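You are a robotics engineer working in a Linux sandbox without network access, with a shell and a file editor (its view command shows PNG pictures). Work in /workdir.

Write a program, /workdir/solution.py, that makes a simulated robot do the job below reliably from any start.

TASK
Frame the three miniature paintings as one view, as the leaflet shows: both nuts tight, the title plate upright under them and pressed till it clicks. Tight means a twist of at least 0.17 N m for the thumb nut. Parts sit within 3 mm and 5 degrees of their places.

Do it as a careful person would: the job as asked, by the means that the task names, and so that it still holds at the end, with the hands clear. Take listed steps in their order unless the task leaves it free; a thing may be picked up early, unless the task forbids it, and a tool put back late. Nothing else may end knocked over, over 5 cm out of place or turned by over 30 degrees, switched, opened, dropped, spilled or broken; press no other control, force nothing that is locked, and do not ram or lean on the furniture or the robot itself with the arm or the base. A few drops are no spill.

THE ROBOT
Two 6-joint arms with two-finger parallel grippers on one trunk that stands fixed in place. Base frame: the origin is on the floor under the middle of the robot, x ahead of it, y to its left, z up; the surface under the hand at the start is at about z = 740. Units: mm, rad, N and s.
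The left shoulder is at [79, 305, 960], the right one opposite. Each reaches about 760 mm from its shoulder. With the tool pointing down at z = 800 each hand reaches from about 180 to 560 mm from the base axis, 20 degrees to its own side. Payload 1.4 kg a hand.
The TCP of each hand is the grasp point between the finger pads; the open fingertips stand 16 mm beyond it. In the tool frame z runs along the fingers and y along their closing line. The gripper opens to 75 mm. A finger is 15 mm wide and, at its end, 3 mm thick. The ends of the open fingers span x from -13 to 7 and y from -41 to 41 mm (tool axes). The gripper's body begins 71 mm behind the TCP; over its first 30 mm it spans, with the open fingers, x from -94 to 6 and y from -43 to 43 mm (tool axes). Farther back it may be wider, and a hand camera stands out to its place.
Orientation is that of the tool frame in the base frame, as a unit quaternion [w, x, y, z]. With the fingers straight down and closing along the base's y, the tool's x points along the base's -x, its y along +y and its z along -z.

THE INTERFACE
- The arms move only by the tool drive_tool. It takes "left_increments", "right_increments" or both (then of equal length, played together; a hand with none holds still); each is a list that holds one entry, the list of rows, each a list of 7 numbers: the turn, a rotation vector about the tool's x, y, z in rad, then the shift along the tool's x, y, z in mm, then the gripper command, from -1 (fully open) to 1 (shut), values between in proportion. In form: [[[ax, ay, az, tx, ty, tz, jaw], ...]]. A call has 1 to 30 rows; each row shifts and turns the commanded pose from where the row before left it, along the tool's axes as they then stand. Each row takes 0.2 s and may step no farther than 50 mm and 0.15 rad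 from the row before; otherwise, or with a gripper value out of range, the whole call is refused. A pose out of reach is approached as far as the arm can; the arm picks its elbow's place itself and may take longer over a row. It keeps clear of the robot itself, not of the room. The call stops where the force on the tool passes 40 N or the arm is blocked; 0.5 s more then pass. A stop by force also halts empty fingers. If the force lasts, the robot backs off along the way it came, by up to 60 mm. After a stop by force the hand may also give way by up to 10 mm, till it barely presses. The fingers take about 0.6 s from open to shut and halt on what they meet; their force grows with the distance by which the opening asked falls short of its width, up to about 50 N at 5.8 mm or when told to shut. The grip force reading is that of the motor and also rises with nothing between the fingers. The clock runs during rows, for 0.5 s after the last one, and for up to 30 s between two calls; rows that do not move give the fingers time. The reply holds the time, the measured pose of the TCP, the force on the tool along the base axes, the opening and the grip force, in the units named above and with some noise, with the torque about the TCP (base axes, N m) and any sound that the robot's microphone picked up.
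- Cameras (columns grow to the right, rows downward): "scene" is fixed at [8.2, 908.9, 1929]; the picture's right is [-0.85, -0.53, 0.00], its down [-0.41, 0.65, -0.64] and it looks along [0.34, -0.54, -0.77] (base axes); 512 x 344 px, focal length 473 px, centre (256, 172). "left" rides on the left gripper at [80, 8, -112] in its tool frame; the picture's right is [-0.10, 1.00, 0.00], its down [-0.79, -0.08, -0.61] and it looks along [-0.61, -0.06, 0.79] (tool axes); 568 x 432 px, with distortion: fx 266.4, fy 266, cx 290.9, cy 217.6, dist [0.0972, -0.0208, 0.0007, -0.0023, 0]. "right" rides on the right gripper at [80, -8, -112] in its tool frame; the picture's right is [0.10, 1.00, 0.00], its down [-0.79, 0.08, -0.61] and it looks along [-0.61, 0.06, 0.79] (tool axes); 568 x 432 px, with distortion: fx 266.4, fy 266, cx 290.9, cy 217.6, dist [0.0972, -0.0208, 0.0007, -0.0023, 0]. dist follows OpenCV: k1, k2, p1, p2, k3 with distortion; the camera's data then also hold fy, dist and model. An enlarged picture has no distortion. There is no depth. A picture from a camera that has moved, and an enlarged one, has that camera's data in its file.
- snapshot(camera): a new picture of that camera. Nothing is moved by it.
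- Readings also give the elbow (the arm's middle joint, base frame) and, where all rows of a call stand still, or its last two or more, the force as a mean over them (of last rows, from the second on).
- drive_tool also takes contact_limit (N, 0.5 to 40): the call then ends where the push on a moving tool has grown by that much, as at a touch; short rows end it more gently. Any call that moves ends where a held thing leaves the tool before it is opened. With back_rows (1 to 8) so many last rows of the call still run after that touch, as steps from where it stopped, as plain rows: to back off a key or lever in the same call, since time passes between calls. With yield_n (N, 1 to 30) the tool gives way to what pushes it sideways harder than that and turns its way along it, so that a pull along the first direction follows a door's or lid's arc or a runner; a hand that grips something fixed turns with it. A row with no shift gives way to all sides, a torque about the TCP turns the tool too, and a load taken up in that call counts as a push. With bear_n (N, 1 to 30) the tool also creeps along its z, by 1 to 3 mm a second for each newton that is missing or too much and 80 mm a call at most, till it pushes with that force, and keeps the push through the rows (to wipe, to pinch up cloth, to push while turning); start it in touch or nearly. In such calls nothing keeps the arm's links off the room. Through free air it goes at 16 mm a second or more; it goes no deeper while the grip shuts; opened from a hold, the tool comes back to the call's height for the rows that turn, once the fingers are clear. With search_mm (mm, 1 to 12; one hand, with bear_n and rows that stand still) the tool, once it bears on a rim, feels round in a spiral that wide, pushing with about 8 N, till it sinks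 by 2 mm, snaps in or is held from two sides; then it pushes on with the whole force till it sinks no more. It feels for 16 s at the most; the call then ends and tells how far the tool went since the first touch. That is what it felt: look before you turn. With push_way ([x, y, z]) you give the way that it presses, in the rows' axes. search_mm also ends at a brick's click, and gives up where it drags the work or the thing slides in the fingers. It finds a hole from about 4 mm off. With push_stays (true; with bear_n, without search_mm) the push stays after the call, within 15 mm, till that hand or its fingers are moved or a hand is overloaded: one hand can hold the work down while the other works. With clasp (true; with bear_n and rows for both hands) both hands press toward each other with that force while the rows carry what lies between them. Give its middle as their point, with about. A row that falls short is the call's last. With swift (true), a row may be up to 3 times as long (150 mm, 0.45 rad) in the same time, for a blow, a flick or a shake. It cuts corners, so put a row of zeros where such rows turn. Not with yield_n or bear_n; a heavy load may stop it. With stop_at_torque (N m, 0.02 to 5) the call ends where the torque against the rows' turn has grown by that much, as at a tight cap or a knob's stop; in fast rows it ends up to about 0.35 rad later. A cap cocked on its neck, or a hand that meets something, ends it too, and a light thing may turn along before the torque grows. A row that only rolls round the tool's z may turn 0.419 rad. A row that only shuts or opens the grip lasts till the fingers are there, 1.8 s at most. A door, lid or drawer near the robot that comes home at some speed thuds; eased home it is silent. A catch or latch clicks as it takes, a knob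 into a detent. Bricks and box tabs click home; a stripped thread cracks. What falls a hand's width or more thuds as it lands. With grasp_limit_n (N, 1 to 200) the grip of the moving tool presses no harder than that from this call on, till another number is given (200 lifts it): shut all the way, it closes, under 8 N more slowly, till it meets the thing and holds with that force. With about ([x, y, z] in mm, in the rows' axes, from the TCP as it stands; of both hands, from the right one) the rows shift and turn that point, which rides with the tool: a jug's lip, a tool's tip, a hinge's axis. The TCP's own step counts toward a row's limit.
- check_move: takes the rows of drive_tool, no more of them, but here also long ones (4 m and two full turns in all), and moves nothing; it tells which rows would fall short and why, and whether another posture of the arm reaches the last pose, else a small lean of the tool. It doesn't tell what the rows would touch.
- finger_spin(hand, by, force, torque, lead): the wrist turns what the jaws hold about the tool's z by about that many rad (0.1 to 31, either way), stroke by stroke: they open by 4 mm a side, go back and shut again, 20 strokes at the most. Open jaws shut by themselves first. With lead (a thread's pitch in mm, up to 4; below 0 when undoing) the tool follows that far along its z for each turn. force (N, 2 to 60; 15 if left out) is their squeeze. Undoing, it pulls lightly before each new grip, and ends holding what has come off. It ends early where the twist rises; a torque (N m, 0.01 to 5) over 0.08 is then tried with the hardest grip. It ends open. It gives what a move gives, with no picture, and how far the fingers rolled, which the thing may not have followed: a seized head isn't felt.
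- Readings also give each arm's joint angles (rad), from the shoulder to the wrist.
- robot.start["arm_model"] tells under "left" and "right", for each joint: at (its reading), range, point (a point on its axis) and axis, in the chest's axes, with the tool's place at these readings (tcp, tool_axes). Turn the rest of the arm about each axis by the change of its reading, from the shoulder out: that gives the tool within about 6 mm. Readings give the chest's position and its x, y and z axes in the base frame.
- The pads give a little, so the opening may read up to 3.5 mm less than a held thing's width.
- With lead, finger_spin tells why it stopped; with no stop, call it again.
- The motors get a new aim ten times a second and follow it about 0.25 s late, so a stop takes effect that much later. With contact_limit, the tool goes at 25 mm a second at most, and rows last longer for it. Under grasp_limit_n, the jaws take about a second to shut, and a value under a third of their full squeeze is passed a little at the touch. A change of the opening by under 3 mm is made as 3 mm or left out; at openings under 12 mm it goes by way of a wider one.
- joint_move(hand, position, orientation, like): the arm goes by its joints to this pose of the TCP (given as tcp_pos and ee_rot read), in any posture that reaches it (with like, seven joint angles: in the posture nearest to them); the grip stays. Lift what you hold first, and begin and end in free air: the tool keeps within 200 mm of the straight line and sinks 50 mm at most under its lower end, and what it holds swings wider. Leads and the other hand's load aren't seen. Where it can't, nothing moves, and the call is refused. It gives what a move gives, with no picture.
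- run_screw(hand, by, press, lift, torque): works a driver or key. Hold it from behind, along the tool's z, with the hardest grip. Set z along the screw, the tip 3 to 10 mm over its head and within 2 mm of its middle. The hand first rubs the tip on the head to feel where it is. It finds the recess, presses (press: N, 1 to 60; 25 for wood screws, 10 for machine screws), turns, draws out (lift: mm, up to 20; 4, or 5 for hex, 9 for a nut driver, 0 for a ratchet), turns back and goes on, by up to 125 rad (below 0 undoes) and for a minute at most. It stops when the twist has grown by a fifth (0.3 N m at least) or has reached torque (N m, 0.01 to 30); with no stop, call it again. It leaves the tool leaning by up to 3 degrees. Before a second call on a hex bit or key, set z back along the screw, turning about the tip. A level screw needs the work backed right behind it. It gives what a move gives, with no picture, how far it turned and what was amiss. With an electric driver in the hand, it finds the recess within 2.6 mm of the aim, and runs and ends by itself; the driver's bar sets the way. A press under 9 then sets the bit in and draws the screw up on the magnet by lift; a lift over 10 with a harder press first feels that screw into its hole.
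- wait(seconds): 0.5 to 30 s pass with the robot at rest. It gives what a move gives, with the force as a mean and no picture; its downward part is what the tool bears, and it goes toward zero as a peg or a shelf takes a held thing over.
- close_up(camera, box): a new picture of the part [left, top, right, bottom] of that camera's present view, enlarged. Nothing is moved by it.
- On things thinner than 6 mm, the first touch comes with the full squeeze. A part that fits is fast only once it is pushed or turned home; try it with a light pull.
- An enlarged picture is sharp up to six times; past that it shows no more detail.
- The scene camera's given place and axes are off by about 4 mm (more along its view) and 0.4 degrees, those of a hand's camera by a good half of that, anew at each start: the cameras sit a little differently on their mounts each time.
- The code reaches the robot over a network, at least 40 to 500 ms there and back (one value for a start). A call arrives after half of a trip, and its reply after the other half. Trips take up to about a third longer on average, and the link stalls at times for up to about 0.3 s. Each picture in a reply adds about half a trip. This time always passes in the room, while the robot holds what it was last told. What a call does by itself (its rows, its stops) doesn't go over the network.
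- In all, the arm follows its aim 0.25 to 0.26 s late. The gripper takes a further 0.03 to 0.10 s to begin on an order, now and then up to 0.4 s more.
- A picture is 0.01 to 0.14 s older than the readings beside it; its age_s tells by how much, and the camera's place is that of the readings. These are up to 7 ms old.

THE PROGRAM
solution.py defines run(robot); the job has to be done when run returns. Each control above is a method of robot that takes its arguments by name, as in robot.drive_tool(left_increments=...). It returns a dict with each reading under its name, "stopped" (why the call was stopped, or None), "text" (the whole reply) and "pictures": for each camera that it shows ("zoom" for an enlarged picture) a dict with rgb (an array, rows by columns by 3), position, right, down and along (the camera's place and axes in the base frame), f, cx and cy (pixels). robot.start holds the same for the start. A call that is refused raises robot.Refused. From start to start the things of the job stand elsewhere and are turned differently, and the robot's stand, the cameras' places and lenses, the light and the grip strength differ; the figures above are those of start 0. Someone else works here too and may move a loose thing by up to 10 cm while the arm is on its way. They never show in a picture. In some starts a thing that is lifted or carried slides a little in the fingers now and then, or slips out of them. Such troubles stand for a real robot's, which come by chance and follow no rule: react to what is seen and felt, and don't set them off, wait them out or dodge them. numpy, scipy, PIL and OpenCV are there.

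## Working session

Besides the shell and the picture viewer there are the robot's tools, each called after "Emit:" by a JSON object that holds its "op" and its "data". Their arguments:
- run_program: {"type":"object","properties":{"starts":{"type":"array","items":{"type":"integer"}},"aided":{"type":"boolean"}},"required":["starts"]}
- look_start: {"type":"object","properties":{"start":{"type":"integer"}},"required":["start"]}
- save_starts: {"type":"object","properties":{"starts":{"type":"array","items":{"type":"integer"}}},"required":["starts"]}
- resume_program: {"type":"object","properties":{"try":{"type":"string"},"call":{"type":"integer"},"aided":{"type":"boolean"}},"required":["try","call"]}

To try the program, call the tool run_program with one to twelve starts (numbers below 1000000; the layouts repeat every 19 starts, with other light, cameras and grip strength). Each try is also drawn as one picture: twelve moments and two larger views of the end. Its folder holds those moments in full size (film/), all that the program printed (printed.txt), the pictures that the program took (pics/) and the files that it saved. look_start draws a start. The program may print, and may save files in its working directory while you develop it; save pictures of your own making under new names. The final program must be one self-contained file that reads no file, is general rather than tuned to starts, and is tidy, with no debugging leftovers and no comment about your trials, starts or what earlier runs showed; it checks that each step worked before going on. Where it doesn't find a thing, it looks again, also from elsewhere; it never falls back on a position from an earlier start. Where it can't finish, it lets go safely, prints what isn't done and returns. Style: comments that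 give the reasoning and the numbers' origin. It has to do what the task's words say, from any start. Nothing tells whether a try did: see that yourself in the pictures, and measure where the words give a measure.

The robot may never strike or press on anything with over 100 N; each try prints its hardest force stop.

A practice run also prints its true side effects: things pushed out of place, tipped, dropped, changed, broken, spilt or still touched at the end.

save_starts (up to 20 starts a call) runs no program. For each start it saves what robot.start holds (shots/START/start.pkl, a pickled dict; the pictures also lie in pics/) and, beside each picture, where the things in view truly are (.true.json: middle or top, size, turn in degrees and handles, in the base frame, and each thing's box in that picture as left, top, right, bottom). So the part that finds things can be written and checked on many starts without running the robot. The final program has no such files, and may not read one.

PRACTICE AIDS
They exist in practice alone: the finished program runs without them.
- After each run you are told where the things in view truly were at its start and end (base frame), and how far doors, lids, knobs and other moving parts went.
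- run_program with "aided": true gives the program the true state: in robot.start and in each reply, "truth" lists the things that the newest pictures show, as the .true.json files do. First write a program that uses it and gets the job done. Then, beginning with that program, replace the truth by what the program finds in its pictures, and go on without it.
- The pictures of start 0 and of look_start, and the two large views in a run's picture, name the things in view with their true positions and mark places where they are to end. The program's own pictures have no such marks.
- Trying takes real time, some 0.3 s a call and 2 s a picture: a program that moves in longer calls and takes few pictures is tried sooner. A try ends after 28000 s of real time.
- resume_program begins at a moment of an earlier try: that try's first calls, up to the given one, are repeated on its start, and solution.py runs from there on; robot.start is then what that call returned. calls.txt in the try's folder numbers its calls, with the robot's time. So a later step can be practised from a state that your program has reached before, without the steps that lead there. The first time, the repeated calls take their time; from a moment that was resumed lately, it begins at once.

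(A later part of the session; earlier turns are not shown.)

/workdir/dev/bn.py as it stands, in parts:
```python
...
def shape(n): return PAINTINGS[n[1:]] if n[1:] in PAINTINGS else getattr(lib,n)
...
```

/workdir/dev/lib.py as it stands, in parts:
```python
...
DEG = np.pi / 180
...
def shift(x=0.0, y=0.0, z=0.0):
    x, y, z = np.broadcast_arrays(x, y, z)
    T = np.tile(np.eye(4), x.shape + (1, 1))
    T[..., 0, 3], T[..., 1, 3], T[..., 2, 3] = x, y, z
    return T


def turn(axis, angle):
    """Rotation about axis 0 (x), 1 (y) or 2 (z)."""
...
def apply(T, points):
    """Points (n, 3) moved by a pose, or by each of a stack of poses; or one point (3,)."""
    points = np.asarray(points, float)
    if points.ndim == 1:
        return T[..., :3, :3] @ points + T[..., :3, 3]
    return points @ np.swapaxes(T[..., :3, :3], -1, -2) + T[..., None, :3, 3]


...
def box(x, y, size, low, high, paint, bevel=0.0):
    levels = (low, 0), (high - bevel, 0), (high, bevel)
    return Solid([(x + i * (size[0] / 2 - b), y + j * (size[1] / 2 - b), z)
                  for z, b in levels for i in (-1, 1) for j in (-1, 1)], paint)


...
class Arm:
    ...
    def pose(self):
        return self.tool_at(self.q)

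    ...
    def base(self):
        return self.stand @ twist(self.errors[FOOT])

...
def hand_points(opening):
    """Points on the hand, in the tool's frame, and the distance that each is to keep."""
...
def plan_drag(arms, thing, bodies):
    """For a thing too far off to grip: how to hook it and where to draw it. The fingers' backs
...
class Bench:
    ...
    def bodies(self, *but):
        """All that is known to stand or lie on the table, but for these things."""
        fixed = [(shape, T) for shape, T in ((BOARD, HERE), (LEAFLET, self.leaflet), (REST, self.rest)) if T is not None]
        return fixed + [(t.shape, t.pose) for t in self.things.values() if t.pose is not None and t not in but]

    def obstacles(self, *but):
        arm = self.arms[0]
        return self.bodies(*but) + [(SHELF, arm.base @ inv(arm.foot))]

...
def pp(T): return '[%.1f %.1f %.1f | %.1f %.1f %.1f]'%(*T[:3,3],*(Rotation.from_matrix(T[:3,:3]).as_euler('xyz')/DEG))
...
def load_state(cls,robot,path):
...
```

Emit:
{"op": "run_program", "data": {"starts": [88,90,91,94,111,112,113,114,115,116,117,118], "aided": true}}

```text
start 88: the program ran to its end; ended at 1590 s after 677 calls; force stops 0; side effects: none; picture: runs/040_start88/film.png
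truly, at the start (base frame, mm): miniature painting middle [361.0, 202.0, 748.0], turned 139.0 degrees; miniature painting middle [376.0, -240.0, 748.0], turned -46.0 degrees; miniature painting middle [515.0, 79.0, 748.0], turned 87.0 degrees; marked long frame rail middle [730.0, -525.0, 750.0], turned -121.0 degrees; long frame rail middle [756.0, 267.0, 750.0], turned 113.0 degrees; short frame rail middle [603.0, 245.0, 750.0], turned 163.0 degrees; short frame rail middle [545.0, -405.0, 750.0], turned 88.0 degrees; thumb nut middle [511.0, 331.0, 747.0], turned 50.0 degrees; thumb nut middle [413.0, 345.0, 747.0], turned -32.0 degrees; title plate middle [537.0, -527.0, 755.0], turned -128.0 degrees; backing board middle [530.0, -150.0, 767.0], turned -90.0 degrees
truly, at the end (base frame, mm): miniature painting middle [530.0, -74.0, 763.0], turned -90.0 degrees; miniature painting middle [530.0, -150.0, 763.0], turned -90.0 degrees; miniature painting middle [530.0, -226.0, 763.0], turned -90.0 degrees; marked long frame rail middle [476.0, -150.0, 765.0], turned 90.0 degrees; long frame rail middle [584.0, -150.0, 765.0], turned 90.0 degrees; short frame rail middle [530.0, -10.0, 765.0], turned 180.0 degrees; short frame rail middle [529.0, -290.0, 765.0], turned 180.0 degrees; thumb nut middle [530.0, -290.0, 782.0], turned -135.0 degrees; thumb nut middle [531.0, -10.0, 782.0], turned -106.0 degrees; title plate middle [476.0, -150.0, 774.0], turned -90.0 degrees; plate rest middle [533.0, -524.0, 748.0], turned -128.0 degrees
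Done.

start 90: the program ran to its end; ended at 1199 s after 565 calls; force stops 0; side effects: none; picture: runs/040_start90/film.png
truly, at the start (base frame, mm): miniature painting middle [568.0, 374.0, 748.0], turned 163.0 degrees; miniature painting middle [517.0, -219.0, 748.0], turned -153.0 degrees; miniature painting middle [380.0, -80.0, 748.0], turned -151.0 degrees; marked long frame rail middle [702.0, -407.0, 750.0], turned 84.0 degrees; long frame rail middle [713.0, 401.0, 750.0], turned 121.0 degrees; short frame rail middle [674.0, 3.0, 750.0], turned 87.0 degrees; short frame rail middle [328.0, -254.0, 750.0], turned 70.0 degrees; thumb nut middle [388.0, 169.0, 747.0], turned -34.0 degrees; thumb nut middle [536.0, 236.0, 747.0], turned 33.0 degrees; title plate middle [488.0, -317.0, 755.0], turned -107.0 degrees; plate rest middle [488.0, -317.0, 748.0], turned -107.0 degrees; backing board middle [530.0, 0.0, 767.0], turned -90.0 degrees
truly, at the end (base frame, mm): miniature painting middle [530.0, 76.0, 763.0], turned -90.0 degrees; miniature painting middle [530.0, -1.0, 763.0], turned -90.0 degrees; miniature painting middle [530.0, -77.0, 763.0], turned -90.0 degrees; marked long frame rail middle [476.0, -1.0, 765.0], turned -90.0 degrees; long frame rail middle [584.0, 0.0, 765.0], turned 90.0 degrees; short frame rail middle [530.0, 140.0, 765.0], turned 0.0 degrees; short frame rail middle [530.0, -140.0, 765.0], turned 0.0 degrees; thumb nut middle [530.0, -141.0, 782.0], turned -10.0 degrees; thumb nut middle [530.0, 139.0, 782.0], turned -172.0 degrees; title plate middle [476.0, -1.0, 774.0], turned -89.0 degrees; plate rest middle [485.0, -316.0, 748.0], turned -107.0 degrees
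Done.

start 91: the program ran to its end; ended at 1110 s after 584 calls; force stops 0; side effects: none; picture: runs/040_start91/film.png
truly, at the start (base frame, mm): miniature painting middle [373.0, 78.0, 748.0], turned -53.0 degrees; miniature painting middle [518.0, -558.0, 748.0], turned -18.0 degrees; miniature painting middle [360.0, 210.0, 748.0], turned 71.0 degrees; marked long frame rail middle [596.0, -537.0, 750.0], turned -90.0 degrees; long frame rail middle [527.0, 268.0, 750.0], turned 90.0 degrees; short frame rail middle [250.0, 11.0, 750.0], turned -136.0 degrees; short frame rail middle [296.0, -461.0, 750.0], turned 146.0 degrees; thumb nut middle [461.0, 32.0, 747.0], turned -99.0 degrees; thumb nut middle [474.0, 211.0, 747.0], turned -16.0 degrees; title plate middle [473.0, -446.0, 755.0], turned -95.0 degrees; plate rest middle [473.0, -446.0, 748.0], turned -95.0 degrees; backing board middle [480.0, -200.0, 767.0], turned -90.0 degrees
truly, at the end (base frame, mm): miniature painting middle [480.0, -124.0, 763.0], turned -90.0 degrees; miniature painting middle [480.0, -201.0, 763.0], turned -90.0 degrees; miniature painting middle [479.0, -277.0, 763.0], turned -90.0 degrees; marked long frame rail middle [426.0, -201.0, 765.0], turned 90.0 degrees; long frame rail middle [534.0, -201.0, 765.0], turned 90.0 degrees; short frame rail middle [480.0, -60.0, 765.0], turned 0.0 degrees; short frame rail middle [479.0, -341.0, 765.0], turned 180.0 degrees; thumb nut middle [479.0, -340.0, 782.0], turned -71.0 degrees; thumb nut middle [480.0, -60.0, 782.0], turned 33.0 degrees; title plate middle [426.0, -201.0, 774.0], turned -90.0 degrees; plate rest middle [472.0, -446.0, 748.0], turned -95.0 degrees
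Done.

start 94: the program ran to its end; ended at 1224 s after 602 calls; force stops 0; side effects: none; picture: runs/040_start94/film.png
truly, at the start (base frame, mm): miniature painting middle [464.0, 267.0, 748.0], turned 30.0 degrees; miniature painting middle [306.0, -228.0, 748.0], turned 70.0 degrees; miniature painting middle [661.0, 182.0, 748.0], turned 100.0 degrees; marked long frame rail middle [573.0, -570.0, 750.0], turned -3.0 degrees; long frame rail middle [572.0, 292.0, 750.0], turned -78.0 degrees; short frame rail middle [320.0, 106.0, 750.0], turned -63.0 degrees; short frame rail middle [248.0, -396.0, 750.0], turned -83.0 degrees; thumb nut middle [539.0, 97.0, 747.0], turned 159.0 degrees; thumb nut middle [749.0, 261.0, 747.0], turned 83.0 degrees; title plate middle [529.0, -401.0, 755.0], turned -72.0 degrees; backing board middle [480.0, -100.0, 767.0], turned -90.0 degrees; plate rest middle [529.0, -401.0, 748.0], turned -72.0 degrees; leaflet middle [740.0, -182.0, 873.0], turned -78.0 degrees
truly, at the end (base frame, mm): miniature painting middle [480.0, -24.0, 763.0], turned -90.0 degrees; miniature painting middle [480.0, -100.0, 763.0], turned -91.0 degrees; miniature painting middle [479.0, -176.0, 763.0], turned -90.0 degrees; marked long frame rail middle [426.0, -100.0, 765.0], turned 90.0 degrees; long frame rail middle [534.0, -101.0, 765.0], turned -90.0 degrees; short frame rail middle [480.0, 40.0, 765.0], turned 0.0 degrees; short frame rail middle [479.0, -241.0, 765.0], turned 0.0 degrees; thumb nut middle [479.0, -240.0, 782.0], turned -161.0 degrees; thumb nut middle [480.0, 40.0, 782.0], turned 121.0 degrees; title plate middle [426.0, -100.0, 774.0], turned -89.0 degrees; plate rest middle [525.0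, -401.0, 748.0], turned -73.0 degrees
Setback: the fingers missed the green painting.
Setback: the fingers missed the green painting.
Setback: the fingers missed the green painting.
Setback: the fingers missed the green painting.
Done.

start 111: the program ran to its end; ended at 1107 s after 520 calls; force stops 0; side effects: none; picture: runs/040_start111/film.png
truly, at the start (base frame, mm): miniature painting middle [358.0, 162.0, 748.0], turned -121.0 degrees; miniature painting middle [382.0, -380.0, 748.0], turned 141.0 degrees; miniature painting middle [282.0, -40.0, 748.0], turned -125.0 degrees; marked long frame rail middle [590.0, -591.0, 750.0], turned -86.0 degrees; long frame rail middle [699.0, 207.0, 750.0], turned -80.0 degrees; short frame rail middle [462.0, 105.0, 750.0], turned -55.0 degrees; short frame rail middle [310.0, -265.0, 750.0], turned -90.0 degrees; thumb nut middle [464.0, 221.0, 747.0], turned -92.0 degrees; thumb nut middle [562.0, 200.0, 747.0], turned 173.0 degrees; title plate middle [482.0, -412.0, 755.0], turned -99.0 degrees; backing board middle [480.0, -150.0, 767.0], turned -90.0 degrees; plate rest middle [482.0, -412.0, 748.0], turned -99.0 degrees; leaflet middle [733.0, -187.0, 873.0], turned -99.0 degrees
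truly, at the end (base frame, mm): miniature painting middle [480.0, -74.0, 763.0], turned -90.0 degrees; miniature painting middle [480.0, -150.0, 763.0], turned -90.0 degrees; miniature painting middle [480.0, -226.0, 763.0], turned -90.0 degrees; marked long frame rail middle [426.0, -151.0, 765.0], turned 90.0 degrees; long frame rail middle [534.0, -150.0, 765.0], turned -90.0 degrees; short frame rail middle [480.0, -10.0, 765.0], turned 0.0 degrees; short frame rail middle [480.0, -290.0, 765.0], turned 180.0 degrees; thumb nut middle [480.0, -10.0, 782.0], turned -51.0 degrees; thumb nut middle [480.0, -290.0, 782.0], turned -168.0 degrees; title plate middle [426.0, -151.0, 774.0], turned -89.0 degrees; plate rest middle [479.0, -411.0, 748.0], turned -99.0 degrees
Done.

start 112: the program ran to its end; ended at 1369 s after 612 calls; force stops 0; side effects: none; picture: runs/040_start112/film.png
truly, at the start (base frame, mm): miniature painting middle [530.0, 231.0, 748.0], turned 144.0 degrees; miniature painting middle [704.0, -375.0, 748.0], turned -145.0 degrees; miniature painting middle [728.0, 360.0, 748.0], turned 178.0 degrees; marked long frame rail middle [545.0, -342.0, 750.0], turned -101.0 degrees; long frame rail middle [535.0, 457.0, 750.0], turned -92.0 degrees; short frame rail middle [384.0, 240.0, 750.0], turned 27.0 degrees; short frame rail middle [312.0, -275.0, 750.0], turned -82.0 degrees; thumb nut middle [467.0, 328.0, 747.0], turned 87.0 degrees; thumb nut middle [419.0, 402.0, 747.0], turned -41.0 degrees; title plate middle [455.0, -307.0, 755.0], turned -97.0 degrees; plate rest middle [455.0, -307.0, 748.0], turned -97.0 degrees; backing board middle [480.0, 0.0, 767.0], turned -90.0 degrees
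truly, at the end (base frame, mm): miniature painting middle [479.0, 75.0, 763.0], turned -90.0 degrees; miniature painting middle [479.0, -1.0, 763.0], turned -90.0 degrees; miniature painting middle [479.0, -77.0, 763.0], turned -90.0 degrees; marked long frame rail middle [425.0, 0.0, 765.0], turned -90.0 degrees; long frame rail middle [533.0, -1.0, 765.0], turned 90.0 degrees; short frame rail middle [479.0, 140.0, 765.0], turned 0.0 degrees; short frame rail middle [479.0, -140.0, 765.0], turned 0.0 degrees; thumb nut middle [479.0, -141.0, 782.0], turned 113.0 degrees; title plate middle [425.0, 0.0, 774.0], turned -90.0 degrees; plate rest middle [453.0, -307.0, 748.0], turned -95.0 degrees
Setback: the fingers came off the right nut.
Setback: the fingers missed the plate.
Done.

start 113: the program ran to its end; ended at 477 s after 172 calls; force stops 0; side effects: none; picture: runs/040_start113/film.png
truly, at the start (base frame, mm): miniature painting middle [464.0, 267.0, 748.0], turned 30.0 degrees; miniature painting middle [306.0, -228.0, 748.0], turned 70.0 degrees; miniature painting middle [661.0, 181.0, 748.0], turned 100.0 degrees; marked long frame rail middle [573.0, -570.0, 750.0], turned -3.0 degrees; long frame rail middle [572.0, 292.0, 750.0], turned -78.0 degrees; short frame rail middle [321.0, 106.0, 750.0], turned -63.0 degrees; short frame rail middle [248.0, -396.0, 750.0], turned -83.0 degrees; thumb nut middle [539.0, 97.0, 747.0], turned 159.0 degrees; thumb nut middle [749.0, 261.0, 747.0], turned 83.0 degrees; title plate middle [529.0, -401.0, 755.0], turned -72.0 degrees; backing board middle [480.0, -100.0, 767.0], turned -90.0 degrees; plate rest middle [529.0, -401.0, 748.0], turned -72.0 degrees; leaflet middle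 [740.0, -182.0, 873.0], turned -78.0 degrees
truly, at the end (base frame, mm): miniature painting middle [479.0, -24.0, 763.0], turned -90.0 degrees; miniature painting middle [479.0, -100.0, 763.0], turned -90.0 degrees; miniature painting middle [643.0, 250.0, 748.0], turned 86.0 degrees; marked long frame rail middle [573.0, -570.0, 750.0], turned -3.0 degrees; long frame rail middle [572.0, 292.0, 750.0], turned -78.0 degrees; short frame rail middle [321.0, 106.0, 750.0], turned -63.0 degrees; short frame rail middle [248.0, -396.0, 750.0], turned -83.0 degrees; thumb nut middle [539.0, 97.0, 747.0], turned 159.0 degrees; thumb nut middle [749.0, 261.0, 747.0], turned 83.0 degrees; title plate middle [529.0, -401.0, 755.0], turned -72.0 degrees; plate rest middle [529.0, -401.0, 748.0], turned -72.0 degrees
Setback: the green painting cannot be gripped where it lies.
Setback: the green painting cannot be gripped where it lies.
Setback: the green painting cannot be gripped where it lies.
Setback: the green painting cannot be gripped where it lies.
Setback: the green painting cannot be gripped where it lies.
Setback: the green painting cannot be gripped where it lies.
Setback: the green painting cannot be gripped where it lies.
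GAVE UP the green painting cannot be gripped where it lies

start 114: the program ran to its end; ended at 1420 s after 677 calls; force stops 0; side effects: none; picture: runs/040_start114/film.png
truly, at the start (base frame, mm): miniature painting middle [445.0, 426.0, 748.0], turned -34.0 degrees; miniature painting middle [363.0, -283.0, 748.0], turned 96.0 degrees; miniature painting middle [550.0, 333.0, 748.0], turned 69.0 degrees; marked long frame rail middle [751.0, -395.0, 750.0], turned 118.0 degrees; long frame rail middle [709.0, 356.0, 750.0], turned 92.0 degrees; short frame rail middle [418.0, 218.0, 750.0], turned -27.0 degrees; short frame rail middle [534.0, -269.0, 750.0], turned -13.0 degrees; thumb nut middle [583.0, 247.0, 747.0], turned 166.0 degrees; thumb nut middle [449.0, 526.0, 747.0], turned -96.0 degrees; title plate middle [570.0, -381.0, 755.0], turned -92.0 degrees; plate rest middle [570.0, -381.0, 748.0], turned -92.0 degrees
truly, at the end (base frame, mm): miniature painting middle [580.0, 76.0, 763.0], turned -90.0 degrees; miniature painting middle [580.0, -1.0, 763.0], turned -90.0 degrees; miniature painting middle [580.0, -77.0, 763.0], turned -90.0 degrees; marked long frame rail middle [525.0, -1.0, 765.0], turned -90.0 degrees; long frame rail middle [634.0, 0.0, 765.0], turned 90.0 degrees; short frame rail middle [580.0, 140.0, 765.0], turned 0.0 degrees; short frame rail middle [579.0, -141.0, 765.0], turned 0.0 degrees; thumb nut middle [579.0, -140.0, 782.0], turned 114.0 degrees; thumb nut middle [580.0, 140.0, 782.0], turned -80.0 degrees; title plate middle [525.0, -1.0, 774.0], turned -90.0 degrees; plate rest middle [543.0, -380.0, 748.0], turned -94.0 degrees
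Done.

start 115: the program ran to its end; ended at 1730 s after 750 calls; force stops 0; side effects: none; picture: runs/040_start115/film.png
truly, at the start (base frame, mm): miniature painting middle [496.0, 177.0, 748.0], turned 128.0 degrees; miniature painting middle [329.0, -387.0, 748.0], turned -122.0 degrees; miniature painting middle [286.0, 35.0, 748.0], turned 93.0 degrees; marked long frame rail middle [636.0, -600.0, 750.0], turned 165.0 degrees; long frame rail middle [581.0, 272.0, 750.0], turned 92.0 degrees; short frame rail middle [784.0, 187.0, 750.0], turned 116.0 degrees; short frame rail middle [702.0, -459.0, 750.0], turned -129.0 degrees; thumb nut middle [462.0, 382.0, 747.0], turned -116.0 degrees; thumb nut middle [563.0, 66.0, 747.0], turned -12.0 degrees; title plate middle [511.0, -467.0, 755.0], turned -85.0 degrees; plate rest middle [511.0, -467.0, 748.0], turned -85.0 degrees
truly, at the end (base frame, mm): miniature painting middle [481.0, -74.0, 763.0], turned -90.0 degrees; miniature painting middle [481.0, -149.0, 763.0], turned -90.0 degrees; miniature painting middle [481.0, -226.0, 763.0], turned -91.0 degrees; marked long frame rail middle [426.0, -150.0, 765.0], turned -90.0 degrees; long frame rail middle [535.0, -150.0, 765.0], turned 90.0 degrees; short frame rail middle [481.0, -10.0, 765.0], turned 180.0 degrees; short frame rail middle [481.0, -290.0, 765.0], turned 180.0 degrees; thumb nut middle [481.0, -10.0, 787.0], turned -110.0 degrees; thumb nut middle [481.0, -290.0, 787.0], turned -98.0 degrees; title plate middle [444.0, -150.0, 759.0], turned 92.0 degrees; plate rest middle [507.0, -467.0, 748.0], turned -86.0 degrees
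Setback: the plate was not found.
Setback: the plate was not found.
Setback: the plate did not click in.
Setback: the fingers missed the plate.
Setback: the plate cannot be gripped where it lies.
Setback: the fingers missed the plate.
Setback: the fingers missed the plate.

start 116: the program ran to its end; ended at 2497 s after 904 calls; force stops 0; side effects: none; picture: runs/040_start116/film.png
truly, at the start (base frame, mm): miniature painting middle [481.0, 230.0, 748.0], turned 11.0 degrees; miniature painting middle [700.0, -247.0, 748.0], turned 114.0 degrees; miniature painting middle [320.0, 52.0, 748.0], turned -130.0 degrees; marked long frame rail middle [763.0, -480.0, 750.0], turned -93.0 degrees; long frame rail middle [734.0, 266.0, 750.0], turned -42.0 degrees; short frame rail middle [560.0, 195.0, 750.0], turned -100.0 degrees; short frame rail middle [446.0, -357.0, 750.0], turned 2.0 degrees; thumb nut middle [583.0, 370.0, 747.0], turned -173.0 degrees; thumb nut middle [576.0, 322.0, 747.0], turned 32.0 degrees; title plate middle [355.0, -464.0, 755.0], turned -67.0 degrees; backing board middle [530.0, -100.0, 767.0], turned -90.0 degrees; plate rest middle [355.0, -464.0, 748.0], turned -67.0 degrees
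truly, at the end (base frame, mm): miniature painting middle [530.0, -24.0, 763.0], turned -89.0 degrees; miniature painting middle [530.0, -100.0, 763.0], turned -90.0 degrees; miniature painting middle [530.0, -176.0, 763.0], turned -90.0 degrees; marked long frame rail middle [475.0, -100.0, 765.0], turned 90.0 degrees; long frame rail middle [584.0, -100.0, 765.0], turned -90.0 degrees; short frame rail middle [530.0, 40.0, 765.0], turned 0.0 degrees; short frame rail middle [529.0, -240.0, 765.0], turned 0.0 degrees; thumb nut middle [530.0, 40.0, 788.0], turned 135.0 degrees; thumb nut middle [529.0, -240.0, 787.0], turned 1.0 degrees; title plate middle [493.0, -126.0, 759.0], turned 91.0 degrees; plate rest middle [354.0, -463.0, 748.0], turned -67.0 degrees
Setback: the right arm was stopped: stopped in row 11 (right hand): the held thing left the tool; the commanded pose is now the measured one.
Setback: the fingers missed the blue painting.
Setback: the fingers missed the plate.
Setback: the fingers missed the plate.
Setback: the fingers missed the plate.
Setback: the fingers missed the plate.
Setback: the fingers missed the plate.
Setback: the fingers missed the plate.
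Setback: the fingers missed the plate.

start 117: the program ran to its end; ended at 1308 s after 670 calls; force stops 0; side effects: none; picture: runs/040_start117/film.png
truly, at the start (base frame, mm): miniature painting middle [316.0, 83.0, 748.0], turned -46.0 degrees; miniature painting middle [261.0, -303.0, 748.0], turned 16.0 degrees; miniature painting middle [349.0, -44.0, 748.0], turned -142.0 degrees; marked long frame rail middle [705.0, -630.0, 750.0], turned -94.0 degrees; long frame rail middle [599.0, 240.0, 750.0], turned 81.0 degrees; short frame rail middle [760.0, 166.0, 750.0], turned -95.0 degrees; short frame rail middle [471.0, -496.0, 750.0], turned 155.0 degrees; thumb nut middle [480.0, 75.0, 747.0], turned 138.0 degrees; thumb nut middle [497.0, 147.0, 747.0], turned 106.0 degrees; title plate middle [348.0, -496.0, 755.0], turned -57.0 degrees; plate rest middle [348.0, -496.0, 748.0], turned -57.0 degrees; backing board middle [480.0, -200.0, 767.0], turned -90.0 degrees
truly, at the end (base frame, mm): miniature painting middle [481.0, -124.0, 763.0], turned -90.0 degrees; miniature painting middle [481.0, -200.0, 763.0], turned -90.0 degrees; miniature painting middle [481.0, -276.0, 763.0], turned -90.0 degrees; marked long frame rail middle [426.0, -200.0, 765.0], turned 90.0 degrees; long frame rail middle [535.0, -200.0, 765.0], turned -90.0 degrees; short frame rail middle [481.0, -60.0, 765.0], turned 0.0 degrees; short frame rail middle [481.0, -340.0, 765.0], turned -180.0 degrees; thumb nut middle [480.0, -340.0, 787.0], turned -11.0 degrees; thumb nut middle [481.0, -60.0, 787.0], turned -70.0 degrees; title plate middle [446.0, -265.0, 760.0], turned 90.0 degrees; plate rest middle [346.0, -493.0, 748.0], turned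 -57.0 degrees
Setback: the fingers missed the plate.
Setback: the fingers missed the plate.
Setback: the fingers missed the plate.
Setback: the plate cannot be gripped where it lies.
Setback: the plate cannot be gripped where it lies.
Setback: the plate cannot be gripped where it lies.
Setback: the fingers missed the plate.

start 118: the program ran to its end; ended at 1177 s after 610 calls; force stops 0; side effects: none; picture: runs/040_start118/film.png
truly, at the start (base frame, mm): miniature painting middle [557.0, 217.0, 748.0], turned -175.0 degrees; miniature painting middle [400.0, -404.0, 748.0], turned -108.0 degrees; miniature painting middle [486.0, 53.0, 748.0], turned -2.0 degrees; marked long frame rail middle [756.0, -561.0, 750.0], turned -106.0 degrees; long frame rail middle [461.0, 297.0, 750.0], turned -174.0 degrees; short frame rail middle [310.0, 208.0, 750.0], turned 33.0 degrees; short frame rail middle [275.0, -400.0, 750.0], turned 52.0 degrees; thumb nut middle [584.0, 86.0, 747.0], turned 3.0 degrees; thumb nut middle [472.0, -5.0, 747.0], turned -85.0 degrees; title plate middle [513.0, -594.0, 755.0], turned -63.0 degrees; backing board middle [530.0, -200.0, 767.0], turned -90.0 degrees
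truly, at the end (base frame, mm): miniature painting middle [530.0, -124.0, 763.0], turned -90.0 degrees; miniature painting middle [530.0, -200.0, 763.0], turned -90.0 degrees; miniature painting middle [530.0, -276.0, 763.0], turned -90.0 degrees; marked long frame rail middle [476.0, -200.0, 765.0], turned 90.0 degrees; long frame rail middle [584.0, -200.0, 765.0], turned 90.0 degrees; short frame rail middle [530.0, -60.0, 765.0], turned 180.0 degrees; short frame rail middle [529.0, -340.0, 765.0], turned 0.0 degrees; thumb nut middle [530.0, -60.0, 787.0], turned 111.0 degrees; thumb nut middle [529.0, -340.0, 787.0], turned 20.0 degrees; title plate middle [476.0, -200.0, 774.0], turned -90.0 degrees; plate rest middle [509.0, -590.0, 748.0], turned -63.0 degrees
Setback: the left arm was stopped: stopped in row 26 (left hand): the held thing left the tool; the commanded pose is now the measured one.
Setback: the fingers missed the left nut.
```

```bash
cd /workdir; for s in 94 113; do echo == $s; awk '/===== green/{p=1} /===== plain/{p=0} p' runs/040_start$s/log.txt | grep -v "route\|STATE\|likely\|labels\|board\|to goal" | cut -c1-190 | head -42; done; grep "find " runs/040_start113/log.txt | cut -c1-100
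```

```text
== 94
 371 #94 ===== green painting
 372 #94 PLAN green painting None
 373 #94 DRAG green painting left 6.5 [-70.94 -32.43   0.  ]
 386 #97 look green painting 0.53 197 [-1.1 -0.2 -0.6 | 0.8 0.3 -0.2]
 388 #98 arrive [-1.51  1.46  2.92] 2.1
 390 #99 arrive [-0.16 -0.26  0.5 ] 0.3
 435 #107 LIE green painting 0.37 [-340.2 172.2 0.5 | -0.3 -0.6 -97.5] tilt 1 TRUE [-11.  -8.  -1.] yaw 173.0 tilt 0 0.42(1.15,0) 0.41(1.15,0) 0.40(1.08,2) 0.40(1.08,1) 0.37(1.00,1)
 437 #107 PLAN green painting ('left', False, '3.3', '[26.1 -0.0 21.5 | 180.0 30.0 -0.0]', '[90.0 -165.0 0.0 | 0.0 0.0 -160.0]')
 457 #109 look green painting 0.30 75 [1.8 -1.9 0.1 | -0.1 -0.4 0.5]
 460 #110 arrive [1.04 1.71 4.05] 2.0
 462 #111 arrive [-0.5  -0.87 -1.67] 1.0
 467 #113 arrive [-0.23  3.58  8.26] 3.6
 469 #114 arrive [-0.24  3.49  7.23] 3.5
 472 #115 arrive [-0.24  3.49  7.23] 3.5
 475 #116 arrive [-0.36  3.58  7.81] 3.6
 478 #117 gripped green painting 0.0 [-6.5   1.44  8.21]
 478 #117 SETBACK the fingers missed the green painting 
 486 #120 PLAN green painting ('left', False, '5.0', '[-15.6 0.0 20.4 | 180.0 45.0 -0.0]', '[-60.0 -165.0 0.0 | 0.0 0.0 -140.0]')
 491 #122 look green painting 0.32 87 [-4.3 -4.6 0.0 | -0.1 -0.5 -0.8]
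 493 #123 arrive [-0.34  0.68  3.35] 0.8
 495 #124 arrive [ 0.54  0.36 -0.76] 0.6
 501 #126 arrive [0.58 1.41 1.49] 1.5
 502 #127 gripped green painting 0.0 [-1.67  0.36  0.96]
 502 #127 SETBACK the fingers missed the green painting 
 544 #136 LIE green painting 0.36 [-345.1 175.8 0.6 | -0.3 -0.7 -98.2] tilt 1 TRUE [-12.  -8.  -1.] yaw 172.0 tilt 0 0.42(1.15,1) 0.41(1.15,0) 0.40(1.08,2) 0.40(1.08,1) 0.37(1.00,2)
 546 #136 PLAN green painting ('left', False, '7.9', '[29.0 -0.0 19.8 | 180.0 50.0 -0.0]', '[90.0 -165.0 1.8 | 0.0 -3.0 -160.0]')
 562 #138 look green painting 0.29 58 [3.4 -3.2 0.8 | -0.3 0.7 1.2]
 564 #139 arrive [0.74 0.69 2.74] 1.0
 566 #140 arrive [-0.16 -0.01 -0.14] 0.2
 569 #142 arrive [-0.48  5.89  8.76] 5.9
 572 #143 arrive [0.17 6.34 7.75] 6.3
 574 #144 arrive [0.04 4.73 7.74] 4.7
 576 #145 arrive [0.11 5.64 7.82] 5.6
 578 #146 gripped green painting 0.0 [-6.27  1.44  6.89]
 578 #146 SETBACK the fingers missed the green painting 
 586 #149 PLAN green painting ('left', False, '9.2', '[25.3 -0.0 21.5 | 180.0 25.0 -0.0]', '[60.0 -165.0 0.0 | 0.0 0.0 -160.0]')
 592 #151 look green painting 0.31 75 [-2.4 -10.9 -0.2 | -0.0 -0.7 -2.8]
 593 #152 arrive [0.1  0.87 3.67] 0.9
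 595 #153 arrive [ 0.28 -1.42 -4.15] 1.4
 598 #154 arrive [ 0.28 -0.86 -0.41] 0.9
 604 #156 arrive [ 0.51  2.14 10.27] 2.2
 606 #157 arrive [-0.57  2.56  9.54] 2.6
== 113
 401 #101 ===== green painting
 402 #101 PLAN green painting None
 403 #101 DRAG green painting left 6.9 [-70.96 -32.38   0.  ]
 416 #104 look green painting 0.61 219 [-0.6 -1.4 -0.1 | 0.5 0.4 -0.5]
 419 #105 arrive [ 0.15 -0.26  4.4 ] 0.3
 421 #106 arrive [ 0.83 -0.18 -0.26] 0.8
 463 #114 LIE green painting 0.88 [-350.7 163.5 0.5 | 0.6 -0.4 176.2] tilt 1 TRUE [ 1.  0. -1.] yaw 176.0 tilt 0 1.01(1.15,1) 1.01(1.15,1) 0.96(1.08,1) 0.96(1.08,1) 0.89(1.00,1)
 466 #114 PLAN green painting None
 470 #114 WEDGED None
 470 #114 SETBACK the green painting cannot be gripped where it lies 
 516 #123 LIE green painting 0.89 [-350.7 163.8 0.4 | 0.5 -0.3 176.5] tilt 1 TRUE [ 1.  0. -0.] yaw 176.0 tilt 0 1.02(1.15,1) 1.02(1.15,1) 0.96(1.08,1) 0.96(1.08,1) 0.89(1.00,1)
 517 #123 PLAN green painting None
 519 #123 WEDGED None
 519 #123 SETBACK the green painting cannot be gripped where it lies 
 570 #132 LIE green painting 0.89 [-350.6 163.8 0.4 | 0.5 -0.3 176.5] tilt 1 TRUE [ 1.  0. -0.] yaw 176.0 tilt 0 1.02(1.15,1) 1.02(1.15,1) 0.96(1.08,1) 0.96(1.08,1) 0.89(1.00,1)
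 571 #132 PLAN green painting None
 574 #132 WEDGED None
 574 #132 SETBACK the green painting cannot be gripped where it lies 
 638 #141 LIE green painting 0.89 [-350.6 163.8 0.4 | 0.5 -0.3 176.6] tilt 1 TRUE [ 1.  0. -0.] yaw 176.0 tilt 0 1.03(1.15,1) 1.02(1.15,1) 0.97(1.08,1) 0.97(1.08,1) 0.90(1.00,1)
 641 #141 PLAN green painting None
 647 #141 WEDGED None
 647 #141 SETBACK the green painting cannot be gripped where it lies 
 697 #150 LIE green painting 0.88 [-351.0 163.8 0.4 | 0.5 -0.3 176.6] tilt 1 TRUE [ 1.  0. -0.] yaw 176.0 tilt 0 1.01(1.15,1) 1.00(1.15,1) 0.95(1.08,1) 0.95(1.08,1) 0.88(1.00,1)
 698 #150 PLAN green painting None
 700 #150 WEDGED None
 700 #150 SETBACK the green painting cannot be gripped where it lies 
 754 #159 LIE green painting 0.88 [-351.0 163.9 0.4 | 0.5 -0.3 176.6] tilt 1 TRUE [ 1.  0. -0.] yaw 176.0 tilt 0 1.02(1.15,1) 1.01(1.15,1) 0.96(1.08,1) 0.96(1.08,1) 0.88(1.00,1)
 755 #159 PLAN green painting None
 758 #159 WEDGED None
 758 #159 SETBACK the green painting cannot be gripped where it lies 
 812 #168 LIE green painting 0.89 [-350.9 163.9 0.4 | 0.5 -0.3 176.5] tilt 1 TRUE [ 1.  0. -0.] yaw 176.0 tilt 0 1.02(1.15,1) 1.02(1.15,1) 0.96(1.08,1) 0.96(1.08,1) 0.89(1.00,1)
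 813 #168 PLAN green painting None
 815 #168 WEDGED None
 815 #168 SETBACK the green painting cannot be gripped where it lies 
 815 #168 GAVE UP the green painting cannot be gripped where it lies
 159 #42 find plain rail 0.81 [-391.3 93.1 -1.3 | 0.2 0.1 12.0]
 166 #42 find marked rail 0.71 [469.7 91.4 -0.8 | -0.2 0.2 87.1]
 171 #42 find yellow painting 0.83 [-368.7 -17.6 0.2 | -0.0 -0.0 120.5]
 174 #42 find plate 0.74 [301.0 47.9 0.1 | 0.1 -0.1 18.0]
 175 #42 find blue painting 0.75 [126.1 -173.0 0.0 | 0.1 0.0 160.4]
 176 #42 find green painting 0.75 [-280.7 179.8 -0.3 | 0.0 0.0 -170.5]
 179 #42 find left rail 0.73 [-205.9 -159.4 -0.9 | -0.1 0.1 27.0]
 182 #42 find right rail 0.67 [296.3 -231.7 -0.4 | 0.0 0.1 7.0]
 182 #42 find left nut 0.71 [-360.5 267.3 -0.2 | 0.0 -0.0 -0.1]
 183 #42 find right nut 0.69 [-198.4 57.9 0.4 | 0.1 -0.1 1.7]
```

```bash
cd /workdir; cat > /tmp/t6.py <<'EOF'
import sys,glob; sys.path.insert(0,'/workdir/dev')
from lib import *
import lib,os
class R: start=None
def load(p):
    os.chdir('/tmp'); b=load_state(Job,R(),p); os.chdir('/workdir'); return b
def plot(b,extra=(),out='/tmp/map.png',box=(-620,-520,620,330),s=0.7):
    im=np.full((int((box[3]-box[1])*s),int((box[2]-box[0])*s),3),255,np.uint8)
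    P=lambda p:np.stack([(p[...,0]-box[0])*s,(box[3]-p[...,1])*s],-1).astype(np.int32)
    for sh,T in b.bodies():
        for so in sh.solids[:1]+sh.solids[1:2]: cv2.polylines(im,[cv2.convexHull(P(apply(T,so.points)))],True,(0,0,0))
    for p,c in extra: cv2.polylines(im,[cv2.convexHull(P(p))],True,c)
    for a in b.arms: cv2.circle(im,tuple(map(int,P(a.base[:3,3]))),4,(0,0,255),-1)
    cv2.imwrite(out,im); return im
if __name__=='__main__':
    b=load(sorted(glob.glob('/workdir/runs/040_start113/state/*blue*.pkl'))[0]); t=b.things['green painting']
    m=plan_drag(b.arms,t,b.obstacles(t)); T2=shift(-350.7,163.5)@turn(2,176.2*DEG)
    print(pp(t.pose),pp(m.to),pp(t.pose@m.grasp),[a.base[:3,3] for a in b.arms])
    im=plot(b,[(apply(m.to,t.shape.points),(0,160,0)),(apply(T2,t.shape.points),(255,0,0)),(apply(t.pose@m.grasp,hand_points(0)[0][:20]),(0,0,255))])
    d='/workdir/runs/040_start94/fits/'; o=cv2.imread(d+'107_lie_green_painting.jpg'); o=cv2.resize(o,(im.shape[1],im.shape[1]//2))
    cv2.imwrite('/tmp/m.png',np.vstack([im,o]))
EOF
export OMP_NUM_THREADS=1 OPENBLAS_NUM_THREADS=1; ./py /tmp/t6.py;  awk '/===== green/{p=1} /===== plain/{p=0} p' runs/040_start94/log.txt | grep "likely\|LIE\|PLAN\|DRAG" | cut -c1-190 | head -32
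```

```text
[-280.7 179.8 -0.3 | 0.0 0.0 -170.5] [-351.7 147.4 -0.3 | 0.0 0.0 -170.5] [-238.5 179.5 19.2 | -147.3 32.8 -51.3] [array([-398.87, -415.48,  218.97]), array([ 204.16, -410.26,  213.68])]
 372 #94 PLAN green painting None
 373 #94 DRAG green painting left 6.5 [-70.94 -32.43   0.  ]
 404 #103 likely 0.83 [-355.9 161.7 0.0 | 0.0 0.0 81.9]
 435 #107 LIE green painting 0.37 [-340.2 172.2 0.5 | -0.3 -0.6 -97.5] tilt 1 TRUE [-11.  -8.  -1.] yaw 173.0 tilt 0 0.42(1.15,0) 0.41(1.15,0) 0.40(1.08,2) 0.40(1.08,1) 0.37(1.00,1)
 435 #107 likely 0.27 [-308.4 169.2 0.0 | 0.0 0.0 0.0]
 435 #107 likely 0.19 [-398.4 184.2 0.0 | 0.0 0.0 149.0]
 437 #107 PLAN green painting ('left', False, '3.3', '[26.1 -0.0 21.5 | 180.0 30.0 -0.0]', '[90.0 -165.0 0.0 | 0.0 0.0 -160.0]')
 486 #120 PLAN green painting ('left', False, '5.0', '[-15.6 0.0 20.4 | 180.0 45.0 -0.0]', '[-60.0 -165.0 0.0 | 0.0 0.0 -140.0]')
 511 #132 likely 0.85 [-361.3 165.4 0.0 | 0.0 0.0 81.9]
 544 #136 LIE green painting 0.36 [-345.1 175.8 0.6 | -0.3 -0.7 -98.2] tilt 1 TRUE [-12.  -8.  -1.] yaw 172.0 tilt 0 0.42(1.15,1) 0.41(1.15,0) 0.40(1.08,2) 0.40(1.08,1) 0.37(1.00,2)
 544 #136 likely 0.26 [-313.8 177.9 0.0 | 0.0 0.0 0.0]
 544 #136 likely 0.19 [-403.8 187.9 0.0 | 0.0 0.0 149.0]
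 546 #136 PLAN green painting ('left', False, '7.9', '[29.0 -0.0 19.8 | 180.0 50.0 -0.0]', '[90.0 -165.0 1.8 | 0.0 -3.0 -160.0]')
 586 #149 PLAN green painting ('left', False, '9.2', '[25.3 -0.0 21.5 | 180.0 25.0 -0.0]', '[60.0 -165.0 0.0 | 0.0 0.0 -160.0]')
 624 #165 likely 0.88 [-374.3 181.6 0.0 | 0.0 0.0 0.0]
 637 #169 LIE green painting 0.84 [-374.6 174.0 0.4 | 0.7 -0.2 169.2] tilt 1 TRUE [ 1.  1. -0.] yaw 169.0 tilt 0 0.96(1.15,1) 0.96(1.15,1) 0.54(1.15,1) 0.54(1.15,1)
 638 #169 PLAN green painting None
 639 #169 DRAG green painting left 16.7 [-19.61 -22.71   0.  ]
 661 #176 likely 0.90 [-391.0 156.0 0.0 | 0.0 0.0 0.0]
 702 #180 LIE green painting 0.83 [-389.6 148.9 0.2 | 0.1 0.3 170.1] tilt 0 TRUE [-0.  0. -0.] yaw 170.0 tilt 0 0.96(1.15,0) 0.96(1.15,1) 0.90(1.08,1) 0.90(1.08,1) 0.84(1.00,1)
 707 #180 PLAN green painting ('left', False, '6.9', '[11.0 2.1 20.9 | 168.0 0.0 0.0]', '[-60.0 -165.0 0.0 | 0.0 0.0 -140.0]')
 766 #195 PLAN green painting ('right', True, '0.1', '[-1.0 0.0 20.0 | 180.0 0.0 -0.0]', '[76.0 0.0 14.8 | 0.0 0.0 0.0]')
```

View /tmp/m.png

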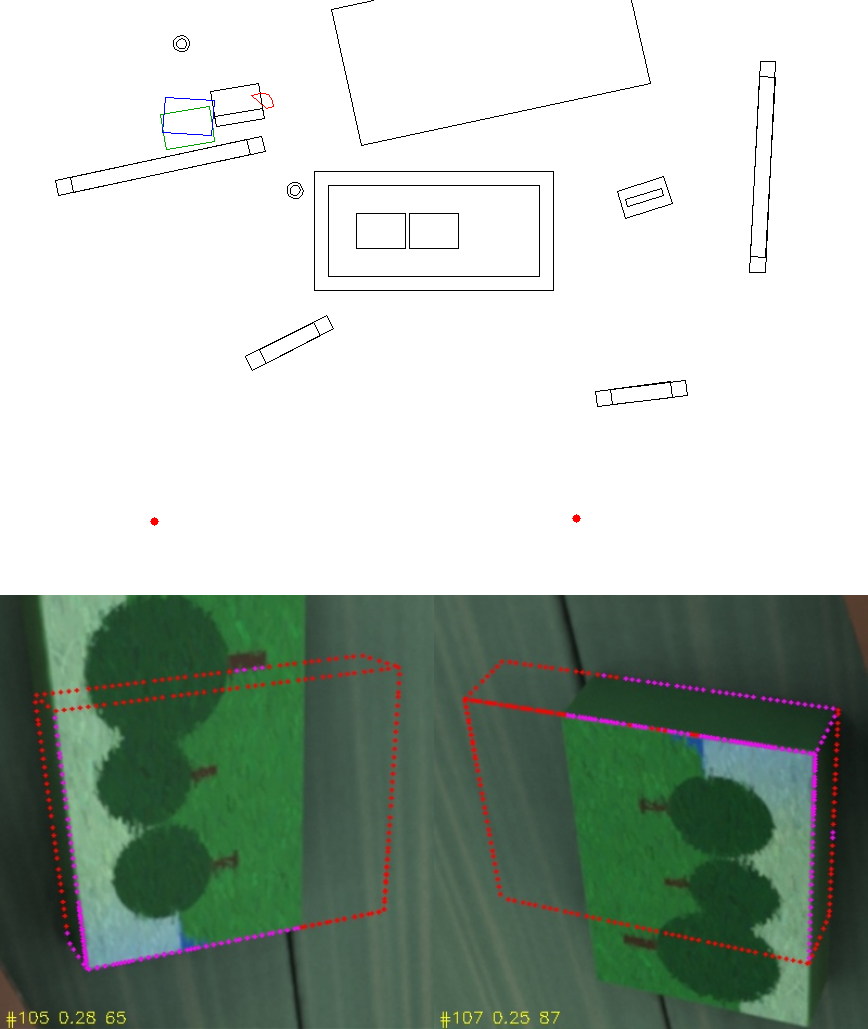

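```bash
cd /workdir; for s in 115 116 117; do echo == $s; awk '/===== plate/{p=1} p' runs/040_start$s/log.txt | grep "LIE\|DROP\|WEDGED\|PLAN.*(\|gripped\|look\|SETBACK" | cut -c1-150 | sed 's/ [01]\.[0-9]*(1\..*//' | head -19; done; echo; awk '/===== right nut/{p=1} p' runs/040_start112/log.txt | grep -B7 -A3 "SETBACK" | cut -c1-150
```

```text
== 115
1668 #446 PLAN plate ('right', True, '0.6', '[-10.7 0.0 31.9 | 180.0 -10.0 -0.0]', '[0.0 -54.0 18.8 | 0.0 0.0 0.0]')
1674 #448 look plate 0.52 85 [2.3 2.1 0.5 | 0.1 0.4 0.0]
1680 #452 gripped plate 13.9 [ 0.28 -0.61 -1.3 ]
1708 #457 DROP plate 3 groove [3.6 -35.8 52.1 | -0.0 5.9 -174.4]
1836 #502 LIE plate 0.19 [-149.0 -20.5 15.0 | -43.4 5.3 91.4] tilt 44 TRUE [162. -18.  -7.] yaw -177.0 tilt 44
1929 #533 LIE plate 0.28 [-144.8 -77.7 24.3 | -178.4 -0.5 -179.8] tilt 178 TRUE [148.  40.  10.] yaw -177.0 tilt 44
1965 #537 LIE plate 0.22 [-30.3 -16.5 50.1 | 165.8 41.3 -77.8] tilt 137 TRUE [ 39. -30. -20.] yaw -177.0 tilt 44
1965 #537 SETBACK the plate was not found 
2096 #580 LIE plate 0.29 [-61.8 -20.1 55.3 | 177.0 -9.7 -178.6] tilt 170 TRUE [ 67. -19. -22.] yaw -177.0 tilt 44
2127 #584 LIE plate 0.26 [16.8 -100.6 20.2 | 178.3 -0.1 179.9] tilt 178 TRUE [-14.  62.  14.] yaw -177.0 tilt 44
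2168 #588 LIE plate 0.26 [-40.5 0.4 53.4 | -170.5 -7.1 -91.5] tilt 168 TRUE [ 41. -36. -20.] yaw -177.0 tilt 44
2275 #618 LIE plate 0.27 [-134.5 -76.1 24.0 | -174.1 -12.0 -169.4] tilt 167 TRUE [140.  40.  10.] yaw -177.0 tilt 44
2308 #622 LIE plate 0.37 [83.8 -75.1 63.5 | -179.8 1.9 178.8] tilt 178 TRUE [-81.  37. -29.] yaw -177.0 tilt 44
2344 #626 LIE plate 0.28 [101.5 -0.3 17.8 | 48.0 0.1 89.3] tilt 48 TRUE [-110.  -38.   -9.] yaw -177.0 tilt 44
2344 #626 SETBACK the plate was not found 
2428 #651 SETBACK the plate did not click in 
2475 #666 LIE plate 0.36 [1.9 -20.5 18.2 | -56.7 4.2 179.4] tilt 57 TRUE [ 2. -5. -7.] yaw -177.0 tilt 44
2487 #668 PLAN plate ('right', False, '3.7', '[-0.0 -10.1 24.3 | -180.0 -51.7 90.0]', '[60.0 -165.0 -5.2 | -48.0 0.0 -100.0]')
2493 #670 look plate 0.62 50 [-0.5 2.9 4.6 | 0.1 1.2 -0.8]
== 116
1971 #487 PLAN plate ('right', True, '1.3', '[12.4 0.0 31.9 | 180.0 -20.0 180.0]', '[0.0 -54.0 18.8 | 0.0 0.0 0.0]')
1975 #489 look plate 0.58 110 [-0.9 1.1 0.5 | 0.1 0.2 0.0]
1986 #494 gripped plate 13.9 [ 0.1   0.71 -0.34]
2014 #499 DROP plate 3 groove [27.4 -32.0 42.1 | -0.0 -2.7 -175.3]
2058 #512 LIE plate 0.37 [25.3 -50.5 6.1 | 46.5 -0.7 -179.2] tilt 47 TRUE [1. 3. 3.] yaw -179.0 tilt 44
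2097 #516 LIE plate 0.32 [-5.4 -77.4 -5.2 | -48.0 0.0 -0.1] tilt 48 TRUE [31. 29. 14.] yaw -179.0 tilt 44
2134 #520 LIE plate 0.35 [56.3 -77.4 53.9 | 180.0 0.0 0.1] tilt 180 TRUE [-30.  40. -20.] yaw -179.0 tilt 44
2201 #538 LIE plate 0.44 [19.0 -88.5 67.2 | -168.5 3.1 2.6] tilt 168 TRUE [  8.  49. -34.] yaw -179.0 tilt 44
2202 #538 PLAN plate ('right', False, '8.2', '[0.0 4.6 5.0 | 0.0 -38.5 90.0]', '[30.0 -215.0 11.4 | 102.0 0.0 100.0]')
2221 #540 look plate 0.15 27 [1.3 -5.4 0.7 | -0.3 -1.7 -9.6]
2258 #548 LIE plate 0.34 [47.9 -76.7 60.1 | -179.9 -0.3 0.2] tilt 180 TRUE [-22.  40. -26.] yaw -179.0 tilt 44
2302 #552 LIE plate 0.35 [-37.7 -78.7 68.3 | -177.2 1.2 0.0] tilt 177 TRUE [ 64.  41. -34.] yaw -179.0 tilt 44
2345 #556 LIE plate 0.36 [-103.0 -49.2 14.8 | 50.6 4.3 5.7] tilt 51 TRUE [127.  24.  -5.] yaw -179.0 tilt 44
2386 #562 LIE plate 0.32 [61.0 -81.4 35.8 | -179.8 -0.1 -179.9] tilt 180 TRUE [-35.  44.  -2.] yaw -179.0 tilt 44
2429 #566 LIE plate 0.35 [-14.2 -79.2 65.9 | -174.8 1.2 0.3] tilt 175 TRUE [ 40.  41. -32.] yaw -179.0 tilt 44
2502 #582 LIE plate 0.33 [13.9 -78.8 57.1 | -179.9 0.1 0.1] tilt 180 TRUE [ 12.  42. -23.] yaw -179.0 tilt 44
2503 #582 PLAN plate ('left', False, '6.6', '[0.0 7.0 4.7 | 0.0 -49.9 90.0]', '[-120.0 -190.0 7.4 | 90.0 0.0 60.0]')
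2527 #585 look plate 0.29 52 [-8.2 -6.6 -0.8 | 0.6 0.1 -0.1]
2539 #592 gripped plate 0.0 [0.07 0.31 1.72]
== 117
2002 #550 PLAN plate ('right', True, '0.2', '[9.9 0.0 31.6 | 180.0 -5.0 180.0]', '[0.0 -54.0 18.8 | 0.0 0.0 0.0]')
2007 #552 look plate 0.71 158 [0.2 0.8 0.0 | 0.6 0.5 0.5]
2014 #556 gripped plate 13.8 [-0.52 -0.36  0.43]
2041 #561 DROP plate 3 groove [69.1 -39.4 46.4 | -0.0 -3.7 -179.2]
2075 #572 LIE plate 0.46 [70.9 -46.0 21.7 | 88.4 -0.1 179.4] tilt 88 TRUE [-0. -1.  2.] yaw 179.0 tilt 109
2076 #572 WEDGED ('right', '15.2', '[71.1 -34.0 37.3 | 179.9 10.0 -90.6]', '[330.0 10.0 -4.3 | 51.0 0.0 -120.0]')
2089 #574 look plate 0.64 66 [-0.5 0.0 -0.8 | 0.2 -0.3 0.3]
2108 #581 gripped plate 0.0 [-1.66  7.67  3.28]
2108 #581 SETBACK the fingers missed the plate 
2115 #584 WEDGED ('right', '19.5', '[71.6 -34.7 37.2 | 179.6 10.0 -90.9]', '[330.0 10.0 -4.3 | 51.0 0.0 -120.0]')
2119 #586 look plate 0.78 44 [-3.6 0.2 -10.0 | 0.0 1.1 0.0]
2148 #594 gripped plate 0.0 [-5.21  2.87  8.05]
2148 #594 SETBACK the fingers missed the plate 
2183 #603 LIE plate 0.47 [66.8 -29.4 46.7 | 154.6 5.0 1.0] tilt 154 TRUE [ -1.   2. -13.] yaw -180.0 tilt 180
2186 #603 WEDGED ('right', '12.2', '[66.7 -43.4 43.4 | 172.9 44.8 -94.0]', '[-60.0 -165.0 1.2 | 69.0 0.0 100.0]')
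2203 #605 look plate 0.22 9 [-2.3 1.7 1.1 | -0.4 1.4 -2.9]
2235 #613 gripped plate 0.0 [ 1.74 -2.15 -1.04]
2235 #613 SETBACK the fingers missed the plate 
2245 #616 WEDGED ('right', '15.3', '[64.8 -40.7 42.4 | 174.2 29.9 -88.6]', '[30.0 -165.0 8.4 | 93.0 0.0 80.0]')

2026 #494 arrive [ 0.46 -0.65 -1.39] 0.8
2038 #496 stroke 101 0.10 22.2 None [([480.0, -141.0, 784.0], -106.0, 0), ([480.0, 139.0, 782.0], -44.0, 0)]
2042 #498 back [ 1.56 -0.13  3.8 ]
2043 #499 arrive [ 0.8  -0.92  1.15] 1.2
2057 #501 stroke 102 0.09 22.2 None [([480.0, -141.0, 784.0], 155.0, 0), ([480.0, 139.0, 782.0], -44.0, 0)]
2063 #503 back [ 1.06 -1.14  2.42]
2075 #505 stroke 102 0.08 0.0 None [([481.0, -140.0, 784.0], 154.0, 0), ([480.0, 140.0, 782.0], -44.0, 0)]
2075 #505 SETBACK the fingers came off the right nut 
2075 #505 STATE setback
2088 #508 route 1 3.8
2094 #509 route 1 23.2
--
2254 #544 ===== plate
2254 #544 PLAN plate ('right', True, '0.2', '[8.8 -0.0 32.3 | 180.0 10.0 -0.0]', '[0.0 -54.0 18.8 | 0.0 0.0 0.0]')
2255 #544 route 3 15.3
2262 #546 look plate 0.58 108 [-0.4 0.5 0.4 | 0.3 -0.2 -0.2]
2263 #547 arrive [0.43 2.26 2.86] 2.3
2265 #548 arrive [0.47 0.38 0.23] 0.6
2268 #550 gripped plate 0.0 [ 0.53 -1.84  0.48]
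2268 #550 SETBACK the fingers missed the plate 
2268 #550 STATE setback
2272 #553 PLAN plate ('right', True, '2.0', '[-3.1 0.0 32.5 | 180.0 35.0 -0.0]', '[0.0 -54.0 18.8 | 0.0 0.0 0.0]')
2272 #553 route 1 10.6
```

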